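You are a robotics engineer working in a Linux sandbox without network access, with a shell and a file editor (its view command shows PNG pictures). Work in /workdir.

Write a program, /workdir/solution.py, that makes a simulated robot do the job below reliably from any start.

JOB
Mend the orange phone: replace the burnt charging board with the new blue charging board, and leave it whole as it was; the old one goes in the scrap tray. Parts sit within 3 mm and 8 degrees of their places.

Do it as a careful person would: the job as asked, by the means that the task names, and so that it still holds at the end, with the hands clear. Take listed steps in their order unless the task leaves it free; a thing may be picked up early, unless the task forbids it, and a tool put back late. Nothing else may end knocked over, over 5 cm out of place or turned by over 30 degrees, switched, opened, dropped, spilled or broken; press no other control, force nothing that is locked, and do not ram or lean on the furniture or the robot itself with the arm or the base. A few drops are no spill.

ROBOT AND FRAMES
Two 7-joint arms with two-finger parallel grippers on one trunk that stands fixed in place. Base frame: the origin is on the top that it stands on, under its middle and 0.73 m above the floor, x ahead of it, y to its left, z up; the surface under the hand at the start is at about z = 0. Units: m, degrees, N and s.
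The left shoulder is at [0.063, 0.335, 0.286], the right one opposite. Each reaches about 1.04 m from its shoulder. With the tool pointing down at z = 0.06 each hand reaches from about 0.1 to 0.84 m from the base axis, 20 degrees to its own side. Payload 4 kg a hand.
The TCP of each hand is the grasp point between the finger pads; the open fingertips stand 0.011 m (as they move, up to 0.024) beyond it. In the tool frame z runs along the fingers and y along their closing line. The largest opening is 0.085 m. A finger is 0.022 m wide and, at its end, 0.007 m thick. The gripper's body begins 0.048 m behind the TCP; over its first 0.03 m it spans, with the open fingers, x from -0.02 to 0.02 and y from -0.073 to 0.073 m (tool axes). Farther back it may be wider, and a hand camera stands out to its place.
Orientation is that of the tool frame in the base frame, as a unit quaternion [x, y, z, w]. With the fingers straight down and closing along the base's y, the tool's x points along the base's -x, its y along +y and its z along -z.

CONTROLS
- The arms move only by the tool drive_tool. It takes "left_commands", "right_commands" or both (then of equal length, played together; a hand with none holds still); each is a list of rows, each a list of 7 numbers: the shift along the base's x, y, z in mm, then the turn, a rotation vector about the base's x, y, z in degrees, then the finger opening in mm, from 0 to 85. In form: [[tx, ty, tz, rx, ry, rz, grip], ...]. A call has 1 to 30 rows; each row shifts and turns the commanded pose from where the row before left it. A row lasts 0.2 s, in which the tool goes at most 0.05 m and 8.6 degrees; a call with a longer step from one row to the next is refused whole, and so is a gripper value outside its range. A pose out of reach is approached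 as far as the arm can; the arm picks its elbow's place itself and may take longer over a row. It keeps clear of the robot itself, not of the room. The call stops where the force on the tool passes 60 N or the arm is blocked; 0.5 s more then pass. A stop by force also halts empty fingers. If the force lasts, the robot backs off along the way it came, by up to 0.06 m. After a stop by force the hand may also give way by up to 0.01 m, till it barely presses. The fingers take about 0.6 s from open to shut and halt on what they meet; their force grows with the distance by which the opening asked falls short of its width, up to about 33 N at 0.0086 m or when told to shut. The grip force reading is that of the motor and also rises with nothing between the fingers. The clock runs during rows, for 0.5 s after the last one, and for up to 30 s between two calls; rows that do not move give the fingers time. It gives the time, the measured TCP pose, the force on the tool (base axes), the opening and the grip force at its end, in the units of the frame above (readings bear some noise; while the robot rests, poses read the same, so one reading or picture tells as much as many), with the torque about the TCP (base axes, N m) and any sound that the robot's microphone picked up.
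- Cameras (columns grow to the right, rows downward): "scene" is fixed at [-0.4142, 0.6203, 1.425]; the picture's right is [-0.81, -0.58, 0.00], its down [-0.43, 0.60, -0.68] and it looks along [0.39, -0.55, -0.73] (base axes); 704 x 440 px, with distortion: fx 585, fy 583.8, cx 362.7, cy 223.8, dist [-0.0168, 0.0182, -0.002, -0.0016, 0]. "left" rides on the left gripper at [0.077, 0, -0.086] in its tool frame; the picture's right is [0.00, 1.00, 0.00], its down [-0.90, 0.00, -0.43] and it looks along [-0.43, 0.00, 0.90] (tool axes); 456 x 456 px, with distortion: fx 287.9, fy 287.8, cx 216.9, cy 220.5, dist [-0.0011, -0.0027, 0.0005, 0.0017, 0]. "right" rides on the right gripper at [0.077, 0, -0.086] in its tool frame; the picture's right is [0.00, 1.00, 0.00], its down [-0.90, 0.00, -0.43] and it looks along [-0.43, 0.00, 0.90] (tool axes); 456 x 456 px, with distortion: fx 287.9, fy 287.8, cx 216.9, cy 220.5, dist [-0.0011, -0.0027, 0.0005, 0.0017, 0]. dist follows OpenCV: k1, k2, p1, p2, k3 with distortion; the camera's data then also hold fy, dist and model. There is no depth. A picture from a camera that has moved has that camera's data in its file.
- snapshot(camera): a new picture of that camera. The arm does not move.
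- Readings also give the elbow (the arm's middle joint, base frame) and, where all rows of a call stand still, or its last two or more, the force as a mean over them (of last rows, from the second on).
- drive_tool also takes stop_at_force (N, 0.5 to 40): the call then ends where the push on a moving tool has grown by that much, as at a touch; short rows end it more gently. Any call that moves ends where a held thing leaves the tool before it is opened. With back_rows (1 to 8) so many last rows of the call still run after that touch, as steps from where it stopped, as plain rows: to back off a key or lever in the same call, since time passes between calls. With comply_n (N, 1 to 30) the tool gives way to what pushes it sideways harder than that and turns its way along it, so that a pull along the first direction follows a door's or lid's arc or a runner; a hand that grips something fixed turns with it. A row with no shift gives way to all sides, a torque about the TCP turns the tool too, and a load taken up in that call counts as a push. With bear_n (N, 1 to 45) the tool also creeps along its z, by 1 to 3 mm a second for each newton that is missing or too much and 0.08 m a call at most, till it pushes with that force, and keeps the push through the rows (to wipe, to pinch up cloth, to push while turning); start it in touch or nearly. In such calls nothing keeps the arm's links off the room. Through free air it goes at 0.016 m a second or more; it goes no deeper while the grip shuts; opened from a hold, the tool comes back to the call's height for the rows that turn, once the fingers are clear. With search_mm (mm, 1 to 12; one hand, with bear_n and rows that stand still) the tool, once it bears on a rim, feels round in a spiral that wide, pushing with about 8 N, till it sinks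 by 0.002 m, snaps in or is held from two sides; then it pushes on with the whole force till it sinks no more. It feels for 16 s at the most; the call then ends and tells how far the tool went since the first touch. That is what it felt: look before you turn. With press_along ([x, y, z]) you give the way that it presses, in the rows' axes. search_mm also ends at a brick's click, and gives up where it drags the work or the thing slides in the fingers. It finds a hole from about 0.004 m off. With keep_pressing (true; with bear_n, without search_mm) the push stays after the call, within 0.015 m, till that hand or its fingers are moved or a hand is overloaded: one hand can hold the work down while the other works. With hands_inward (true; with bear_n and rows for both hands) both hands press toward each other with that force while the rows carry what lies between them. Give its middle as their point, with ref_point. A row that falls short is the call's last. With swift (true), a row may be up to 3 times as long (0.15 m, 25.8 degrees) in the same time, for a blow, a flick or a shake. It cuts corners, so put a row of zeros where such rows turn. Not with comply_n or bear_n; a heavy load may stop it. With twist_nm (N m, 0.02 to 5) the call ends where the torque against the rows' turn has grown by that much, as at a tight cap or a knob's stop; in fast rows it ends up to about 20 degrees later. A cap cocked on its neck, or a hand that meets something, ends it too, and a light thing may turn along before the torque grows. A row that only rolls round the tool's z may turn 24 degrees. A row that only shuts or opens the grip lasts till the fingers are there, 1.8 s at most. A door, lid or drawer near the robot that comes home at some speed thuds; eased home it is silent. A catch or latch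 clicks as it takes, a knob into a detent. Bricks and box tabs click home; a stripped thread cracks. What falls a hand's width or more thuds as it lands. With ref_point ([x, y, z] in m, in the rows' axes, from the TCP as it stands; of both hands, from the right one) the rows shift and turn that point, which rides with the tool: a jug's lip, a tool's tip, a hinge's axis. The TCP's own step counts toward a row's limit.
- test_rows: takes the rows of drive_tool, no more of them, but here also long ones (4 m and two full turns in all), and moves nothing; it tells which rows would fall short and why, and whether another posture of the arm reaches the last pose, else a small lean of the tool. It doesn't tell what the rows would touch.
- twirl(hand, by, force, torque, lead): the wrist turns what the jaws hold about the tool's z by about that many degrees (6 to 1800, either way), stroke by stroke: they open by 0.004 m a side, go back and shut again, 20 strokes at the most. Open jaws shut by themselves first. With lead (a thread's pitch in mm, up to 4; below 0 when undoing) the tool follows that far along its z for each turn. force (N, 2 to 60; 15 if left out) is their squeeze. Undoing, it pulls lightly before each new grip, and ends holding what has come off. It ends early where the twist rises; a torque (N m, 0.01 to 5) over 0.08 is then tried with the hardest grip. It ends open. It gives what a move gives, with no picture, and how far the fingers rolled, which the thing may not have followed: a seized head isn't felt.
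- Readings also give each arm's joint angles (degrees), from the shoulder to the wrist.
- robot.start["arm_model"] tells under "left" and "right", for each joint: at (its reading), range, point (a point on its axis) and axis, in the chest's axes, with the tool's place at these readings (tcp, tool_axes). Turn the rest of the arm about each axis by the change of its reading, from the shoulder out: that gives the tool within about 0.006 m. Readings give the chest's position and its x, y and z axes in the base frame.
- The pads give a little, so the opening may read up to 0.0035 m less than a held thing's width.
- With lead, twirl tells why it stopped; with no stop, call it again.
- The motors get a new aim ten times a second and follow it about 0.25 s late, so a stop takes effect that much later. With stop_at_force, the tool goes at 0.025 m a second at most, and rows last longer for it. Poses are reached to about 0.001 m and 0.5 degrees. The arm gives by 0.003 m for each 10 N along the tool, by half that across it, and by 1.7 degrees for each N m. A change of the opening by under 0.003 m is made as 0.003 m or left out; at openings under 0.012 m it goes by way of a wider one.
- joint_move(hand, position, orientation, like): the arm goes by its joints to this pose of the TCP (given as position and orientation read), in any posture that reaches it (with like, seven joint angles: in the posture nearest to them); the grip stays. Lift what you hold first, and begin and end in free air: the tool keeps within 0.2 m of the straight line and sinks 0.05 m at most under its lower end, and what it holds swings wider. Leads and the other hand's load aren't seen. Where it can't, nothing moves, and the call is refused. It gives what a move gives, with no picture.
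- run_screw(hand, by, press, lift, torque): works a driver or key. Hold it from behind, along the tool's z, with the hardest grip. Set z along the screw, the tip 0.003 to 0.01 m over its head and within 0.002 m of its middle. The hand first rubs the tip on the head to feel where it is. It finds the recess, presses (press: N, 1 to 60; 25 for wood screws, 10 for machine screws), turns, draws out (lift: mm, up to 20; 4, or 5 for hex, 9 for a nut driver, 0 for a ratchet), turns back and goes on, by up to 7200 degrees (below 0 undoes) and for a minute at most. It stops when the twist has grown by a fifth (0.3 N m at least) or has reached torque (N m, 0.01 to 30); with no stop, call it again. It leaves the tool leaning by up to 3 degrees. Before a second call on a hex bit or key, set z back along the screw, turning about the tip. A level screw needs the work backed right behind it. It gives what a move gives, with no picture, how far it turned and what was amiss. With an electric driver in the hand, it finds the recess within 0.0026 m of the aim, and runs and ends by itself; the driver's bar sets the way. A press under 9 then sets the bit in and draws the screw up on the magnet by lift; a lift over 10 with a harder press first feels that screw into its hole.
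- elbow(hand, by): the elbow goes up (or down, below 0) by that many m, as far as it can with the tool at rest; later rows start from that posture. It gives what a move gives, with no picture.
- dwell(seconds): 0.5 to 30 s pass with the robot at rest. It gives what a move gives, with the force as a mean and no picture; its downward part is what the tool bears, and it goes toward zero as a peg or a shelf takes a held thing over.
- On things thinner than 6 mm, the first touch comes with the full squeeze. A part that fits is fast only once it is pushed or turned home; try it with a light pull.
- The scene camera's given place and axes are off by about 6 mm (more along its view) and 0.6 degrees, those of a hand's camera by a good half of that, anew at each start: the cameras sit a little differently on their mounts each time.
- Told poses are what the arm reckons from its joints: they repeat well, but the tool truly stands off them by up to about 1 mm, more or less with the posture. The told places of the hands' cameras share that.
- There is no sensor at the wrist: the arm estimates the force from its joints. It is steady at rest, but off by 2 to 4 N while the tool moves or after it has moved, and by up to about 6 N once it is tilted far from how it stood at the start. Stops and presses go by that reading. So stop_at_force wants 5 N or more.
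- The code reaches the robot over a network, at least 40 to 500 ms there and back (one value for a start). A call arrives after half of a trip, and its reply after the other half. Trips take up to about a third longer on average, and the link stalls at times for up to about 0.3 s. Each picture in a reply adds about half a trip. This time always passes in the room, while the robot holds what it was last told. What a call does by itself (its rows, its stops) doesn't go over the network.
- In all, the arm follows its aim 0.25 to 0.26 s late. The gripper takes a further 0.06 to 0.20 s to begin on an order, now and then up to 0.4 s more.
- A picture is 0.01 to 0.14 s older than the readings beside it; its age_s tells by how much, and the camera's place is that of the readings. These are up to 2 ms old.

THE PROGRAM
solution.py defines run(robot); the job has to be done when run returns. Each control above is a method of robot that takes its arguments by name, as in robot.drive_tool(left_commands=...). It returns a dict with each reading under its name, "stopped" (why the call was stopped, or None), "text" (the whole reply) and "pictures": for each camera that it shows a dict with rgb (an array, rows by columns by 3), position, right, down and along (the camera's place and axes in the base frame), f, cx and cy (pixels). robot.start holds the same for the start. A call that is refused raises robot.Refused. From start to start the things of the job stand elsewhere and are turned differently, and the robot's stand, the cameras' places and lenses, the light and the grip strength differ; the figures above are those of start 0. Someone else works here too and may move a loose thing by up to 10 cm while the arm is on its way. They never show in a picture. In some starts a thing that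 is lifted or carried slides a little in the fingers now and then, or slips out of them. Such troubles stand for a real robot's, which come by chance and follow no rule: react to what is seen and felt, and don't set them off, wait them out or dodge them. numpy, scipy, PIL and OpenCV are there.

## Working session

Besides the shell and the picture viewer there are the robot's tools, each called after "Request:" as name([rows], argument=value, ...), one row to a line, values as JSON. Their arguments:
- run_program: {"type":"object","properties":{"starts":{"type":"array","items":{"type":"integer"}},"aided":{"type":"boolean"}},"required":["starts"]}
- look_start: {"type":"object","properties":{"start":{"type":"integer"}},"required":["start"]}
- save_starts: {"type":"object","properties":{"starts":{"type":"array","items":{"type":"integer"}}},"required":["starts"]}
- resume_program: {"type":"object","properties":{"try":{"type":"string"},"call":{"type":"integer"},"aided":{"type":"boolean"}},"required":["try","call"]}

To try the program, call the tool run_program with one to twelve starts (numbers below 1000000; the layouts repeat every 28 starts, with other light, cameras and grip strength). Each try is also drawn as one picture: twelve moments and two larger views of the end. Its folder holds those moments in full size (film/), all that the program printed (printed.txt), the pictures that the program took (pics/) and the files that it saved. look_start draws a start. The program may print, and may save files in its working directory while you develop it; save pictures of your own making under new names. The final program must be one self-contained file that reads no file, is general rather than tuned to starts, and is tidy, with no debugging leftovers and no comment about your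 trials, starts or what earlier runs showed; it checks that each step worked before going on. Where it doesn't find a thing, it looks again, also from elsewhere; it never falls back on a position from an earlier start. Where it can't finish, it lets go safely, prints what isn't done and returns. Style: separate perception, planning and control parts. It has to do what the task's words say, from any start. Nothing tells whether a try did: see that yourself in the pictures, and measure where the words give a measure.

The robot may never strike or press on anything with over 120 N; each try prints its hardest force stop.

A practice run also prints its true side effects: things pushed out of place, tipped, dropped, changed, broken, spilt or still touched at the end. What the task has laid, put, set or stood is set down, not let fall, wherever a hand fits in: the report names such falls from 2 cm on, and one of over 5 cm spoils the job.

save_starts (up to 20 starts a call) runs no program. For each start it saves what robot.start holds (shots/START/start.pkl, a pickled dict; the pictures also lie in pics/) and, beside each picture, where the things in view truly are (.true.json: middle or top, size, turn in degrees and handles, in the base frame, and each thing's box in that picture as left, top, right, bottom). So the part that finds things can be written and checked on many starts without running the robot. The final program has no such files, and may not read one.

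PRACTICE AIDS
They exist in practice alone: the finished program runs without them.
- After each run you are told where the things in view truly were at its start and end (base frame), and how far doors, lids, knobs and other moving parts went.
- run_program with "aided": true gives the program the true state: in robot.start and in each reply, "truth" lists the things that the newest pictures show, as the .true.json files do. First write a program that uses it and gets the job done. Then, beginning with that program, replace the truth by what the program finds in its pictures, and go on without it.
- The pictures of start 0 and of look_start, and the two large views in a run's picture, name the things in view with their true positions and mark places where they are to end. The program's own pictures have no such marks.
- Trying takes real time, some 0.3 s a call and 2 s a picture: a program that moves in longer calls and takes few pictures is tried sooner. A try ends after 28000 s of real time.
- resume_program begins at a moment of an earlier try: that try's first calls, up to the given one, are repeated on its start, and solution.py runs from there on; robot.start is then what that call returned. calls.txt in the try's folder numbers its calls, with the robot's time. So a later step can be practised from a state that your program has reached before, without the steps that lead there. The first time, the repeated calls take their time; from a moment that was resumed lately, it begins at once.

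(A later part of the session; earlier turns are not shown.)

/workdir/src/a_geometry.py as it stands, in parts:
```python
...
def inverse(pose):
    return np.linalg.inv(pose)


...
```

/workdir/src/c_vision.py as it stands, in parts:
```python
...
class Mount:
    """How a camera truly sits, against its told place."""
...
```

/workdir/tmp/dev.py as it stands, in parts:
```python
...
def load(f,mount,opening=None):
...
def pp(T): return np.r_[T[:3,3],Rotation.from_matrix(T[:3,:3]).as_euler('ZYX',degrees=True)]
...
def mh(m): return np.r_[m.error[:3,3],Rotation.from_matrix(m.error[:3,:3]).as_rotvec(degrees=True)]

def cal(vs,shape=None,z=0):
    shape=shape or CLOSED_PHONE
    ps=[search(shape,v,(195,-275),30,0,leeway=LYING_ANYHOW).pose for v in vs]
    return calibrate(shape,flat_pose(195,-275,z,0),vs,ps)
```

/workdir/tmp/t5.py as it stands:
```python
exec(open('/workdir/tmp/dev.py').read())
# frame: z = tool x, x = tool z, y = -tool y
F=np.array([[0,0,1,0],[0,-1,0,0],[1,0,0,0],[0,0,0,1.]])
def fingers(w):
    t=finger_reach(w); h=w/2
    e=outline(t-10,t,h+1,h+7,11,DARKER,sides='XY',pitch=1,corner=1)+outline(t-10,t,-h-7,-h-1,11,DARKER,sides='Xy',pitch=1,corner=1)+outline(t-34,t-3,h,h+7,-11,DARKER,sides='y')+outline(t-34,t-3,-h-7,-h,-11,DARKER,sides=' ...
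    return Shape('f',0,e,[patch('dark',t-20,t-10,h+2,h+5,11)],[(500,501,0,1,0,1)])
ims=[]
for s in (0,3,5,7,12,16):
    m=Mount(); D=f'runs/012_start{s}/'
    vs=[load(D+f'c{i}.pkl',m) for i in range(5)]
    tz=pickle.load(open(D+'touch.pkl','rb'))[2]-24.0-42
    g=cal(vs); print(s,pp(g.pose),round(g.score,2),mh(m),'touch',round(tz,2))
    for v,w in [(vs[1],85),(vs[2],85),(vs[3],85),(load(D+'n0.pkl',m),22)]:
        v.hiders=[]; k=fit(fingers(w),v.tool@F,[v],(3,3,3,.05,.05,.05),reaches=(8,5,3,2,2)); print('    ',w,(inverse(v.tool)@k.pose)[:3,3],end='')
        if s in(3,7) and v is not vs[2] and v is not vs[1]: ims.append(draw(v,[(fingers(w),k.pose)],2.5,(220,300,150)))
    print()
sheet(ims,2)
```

View /workdir/tmp/a.png

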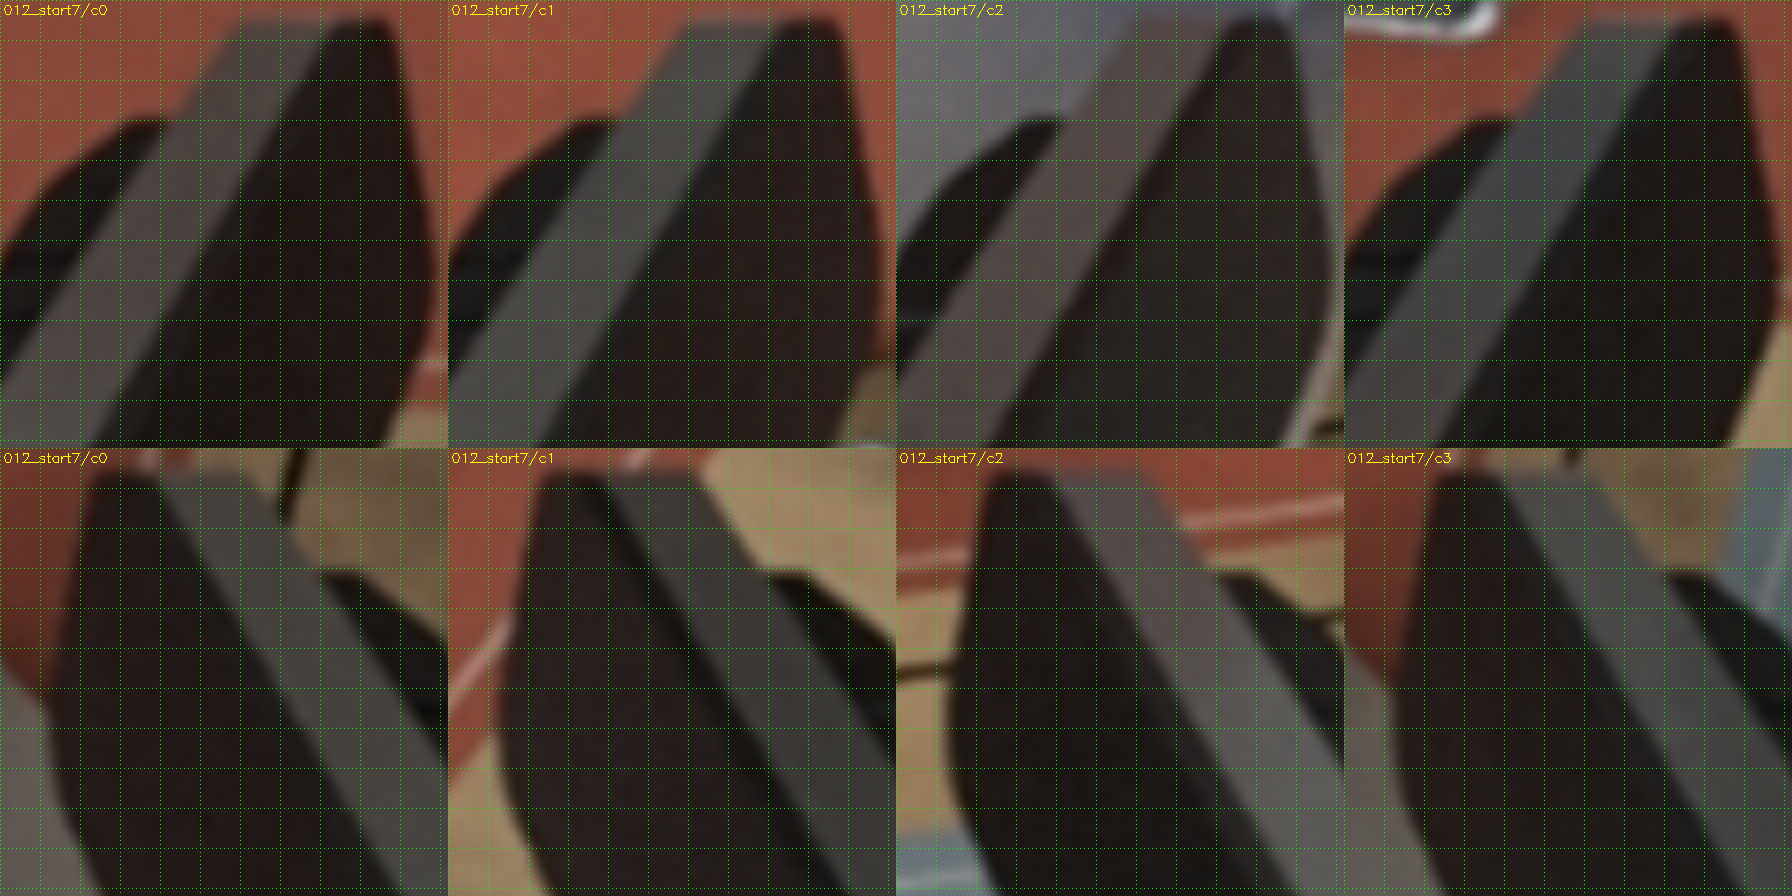

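```bash
cd /workdir; ls runs/012_start7/pics | head -30 | tr '\n' ' '; head -30 runs/012_start7/calls.txt | cut -c1-150; cat > tmp/t7.py <<'EOF'
exec(open('/workdir/tmp/t5.py').read().split('ims=[]')[0])
for s in (0,3,5,7,12,16):
  for mode in (0,1):
    m=Mount(); D=f'runs/012_start{s}/'
    vs=[load(D+f'c{i}.pkl',m) for i in range(5)]+[load(D+'over.pkl',m),load(D+'n0.pkl',m,22)]
    N=inverse(vs[0].tool)@vs[0].told; N[:3,3]=(77,0,-86)
    if mode:
        for v in vs: v.told=v.tool@N
    else: print('world offs',np.array([(v.told-v.tool@N)[:3,3] for v in vs]).T.round(1).tolist())
    g=cal(vs[:5]); print(s,mode,pp(g.pose),round(g.score,2),mh(m))
    r=np.array([pp(inverse(g.pose)@fit(CLOSED_PHONE,g.pose,[v],(2,2,2,.1,.1,1)).pose)[:4] for v in vs[:6]]); print('     rms',np.sqrt((r[:5]**2).mean(0)),'over',r[5],end='')
    if mode:
      for v,w in [(vs[1],85),(vs[6],22)]:
        v.hiders=[]; k=fit(fingers(w),v.tool@F,[v],(3,3,3,.05,.05,.05),reaches=(8,5,3,2,2)); print('  ',w,(inverse(v.tool)@k.pose)[:3,3],end='')
    print()
EOF
python tmp/t7.py
```

```text
000_left.json 000_left.png 000_right.json 000_right.png 000_scene.json 000_scene.png 007_left.json 007_left.png 010_left.json 010_left.png 012_left.json 012_left.png 015_left.json 015_left.png 017_left.json 017_left.png 020_left.json 020_left.png 022_left.json 022_left.png 026_left.json 026_left.png 028_left.json 028_left.png 030_left.json 030_left.png 1 1.0 s drive_tool
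2 3.5 s drive_tool
3 4.3 s drive_tool
4 7.4 s drive_tool
5 10.8 s drive_tool
6 10.9 s snapshot
7 13.1 s drive_tool
8 13.2 s snapshot
9 16.0 s drive_tool
10 16.0 s snapshot
11 20.8 s drive_tool
12 20.9 s snapshot
13 24.1 s drive_tool
14 24.2 s snapshot
15 26.0 s drive_tool
16 26.1 s snapshot
17 27.8 s drive_tool
18 27.9 s snapshot
19 30.9 s drive_tool
20 32.2 s drive_tool
21 32.2 s snapshot
22 35.8 s drive_tool
23 35.9 s snapshot
24 37.1 s drive_tool
25 37.2 s snapshot
world offs [[0.8, 1.0, 1.0, 1.0, 0.8, 0.8, 1.2], [0.1, 0.5, 0.2, 0.2, 0.1, 0.2, -0.1], [0.3, 0.6, 0.5, 0.3, 0.5, 0.4, 0.3]]
0 0 [ 195.95 -274.55    0.      0.03    0.06    0.02] 0.92 [ 0.07 -0.19 -0.78  0.04 -0.02  0.14]
     rms [0.09 0.1  0.17 0.04] over [-0.01 -0.79 -1.45 -0.09]
0 1 [ 195.22 -274.89    0.     -0.17    0.01   -0.02] 0.91 [ 0.26  0.37 -1.17  0.23 -0.02  0.3 ]
     rms [0.2  0.14 0.21 0.04] over [-0.23 -0.96 -1.38 -0.16]   85 [ 0.8  -0.23 -3.93]   22 [-1.8  -0.11 -0.69]
world offs [[0.8, 0.8, 1.0, 1.1, 1.0, 1.2, 1.4], [-0.3, -0.4, -0.6, -0.5, -0.1, -0.4, -0.7], [0.5, 0.8, 0.2, 0.2, 0.5, 0.3, 0.5]]
3 0 [ 196.7  -276.46   -0.      0.04    0.05    0.04] 0.92 [ 0.83 -2.26  5.6  -0.21  0.   -0.34]
     rms [0.11 0.18 0.2  0.05] over [ 0.3  -0.69 -0.63  0.02]
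3 1 [ 195.53 -275.96    0.     -0.23    0.04    0.01] 0.93 [ 0.64 -1.58  5.34 -0.12 -0.04 -0.11]
     rms [0.14 0.12 0.18 0.05] over [-0.7  -0.62 -0.52 -0.02]   85 [ 0.34  0.04 -3.33]   22 [-0.06  0.12 -4.79]
world offs [[0.8, 0.9, 0.8, 0.8, 0.7, 0.6, 0.8], [0.2, -0.0, -0.2, -0.2, 0.1, 0.2, -0.3], [0.6, 0.4, 0.3, 0.2, 0.4, 0.3, 0.5]]
5 0 [ 195.6  -275.08   -0.      0.02    0.08    0.03] 0.96 [-4.26  2.76  5.17 -0.18 -0.26 -0.33]
     rms [0.07 0.12 0.18 0.04] over [ 0.36 -0.53 -0.84 -0.12]
5 1 [ 195.02 -275.04    0.01    0.1     0.02   -0.03] 0.96 [-4.85  3.14  4.74 -0.09 -0.2  -0.4 ]
     rms [0.05 0.08 0.09 0.06] over [ 0.38 -0.59 -0.57 -0.11]   85 [ 0.28 -0.24 -3.45]   22 [-1.48 -0.16 -1.4 ]
world offs [[1.3, 1.2, 1.2, 1.2, 1.2, 1.1, 1.5], [-0.0, 0.1, -0.3, 0.1, -0.5, -0.1, -0.2], [0.3, 0.4, 0.4, 0.2, 0.1, 0.7, 0.5]]
7 0 [ 196.82 -275.48   -0.      0.09    0.05   -0.  ] 0.88 [-0.42 -1.04 -4.32 -0.05  0.25 -0.23]
     rms [0.18 0.08 0.16 0.05] over [ 0.7  -0.76 -0.48 -0.13]
7 1 [ 194.99 -274.95    0.01    0.02    0.1     0.05] 0.86 [-0.01 -0.39 -4.36 -0.03  0.07 -0.15]
     rms [0.14 0.21 0.24 0.05] over [ 0.61 -0.14 -1.76 -0.16]   85 [-0.14  0.53 -3.06]   22 [-1.07  0.   -2.36]
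world offs [[-0.7, -0.8, -0.6, -1.1, -0.9, -1.2, -0.9], [0.4, 0.7, 0.2, 0.7, 0.4, 0.6, -0.0], [0.5, 0.6, 0.5, 0.5, 0.4, 0.4, 0.1]]
12 0 [ 194.75 -274.53    0.      0.09    0.02   -0.01] 0.94 [-3.08  1.36  7.7   0.23  0.11 -0.31]
     rms [0.15 0.1  0.13 0.04] over [ 0.79 -0.63 -0.33 -0.11]
12 1 [ 195.28 -274.87    0.     -0.35    0.03   -0.04] 0.94 [-2.82  1.69  7.46  0.24  0.01  0.09]
     rms [0.13 0.13 0.21 0.06] over [-0.07 -0.43 -0.57 -0.06]   85 [-0.17 -0.53 -2.17]   22 [-1.78 -0.01 -1.08]
world offs [[0.7, 0.6, 0.8, 0.7, 0.5, 0.7, 0.6], [-0.9, -0.8, -1.3, -1.1, -0.9, -1.0, -1.0], [0.4, 0.8, 0.5, 0.4, 0.2, 0.4, 0.3]]
16 0 [ 195.59 -275.79    0.     -0.32    0.05   -0.  ] 0.93 [-0.81  1.95  1.59  0.18  0.11 -0.17]
     rms [0.12 0.11 0.19 0.04] over [-0.09 -0.47 -1.13 -0.03]
16 1 [ 194.62 -275.06    0.     -0.48    0.05   -0.03] 0.93 [-0.61  2.67  1.36  0.21  0.07 -0.03]
     rms [0.15 0.14 0.22 0.07] over [-0.65  0.01 -1.24 -0.07]   85 [ 0.32 -0.55 -3.93]   22 [-1.76 -0.09 -1.11]
```

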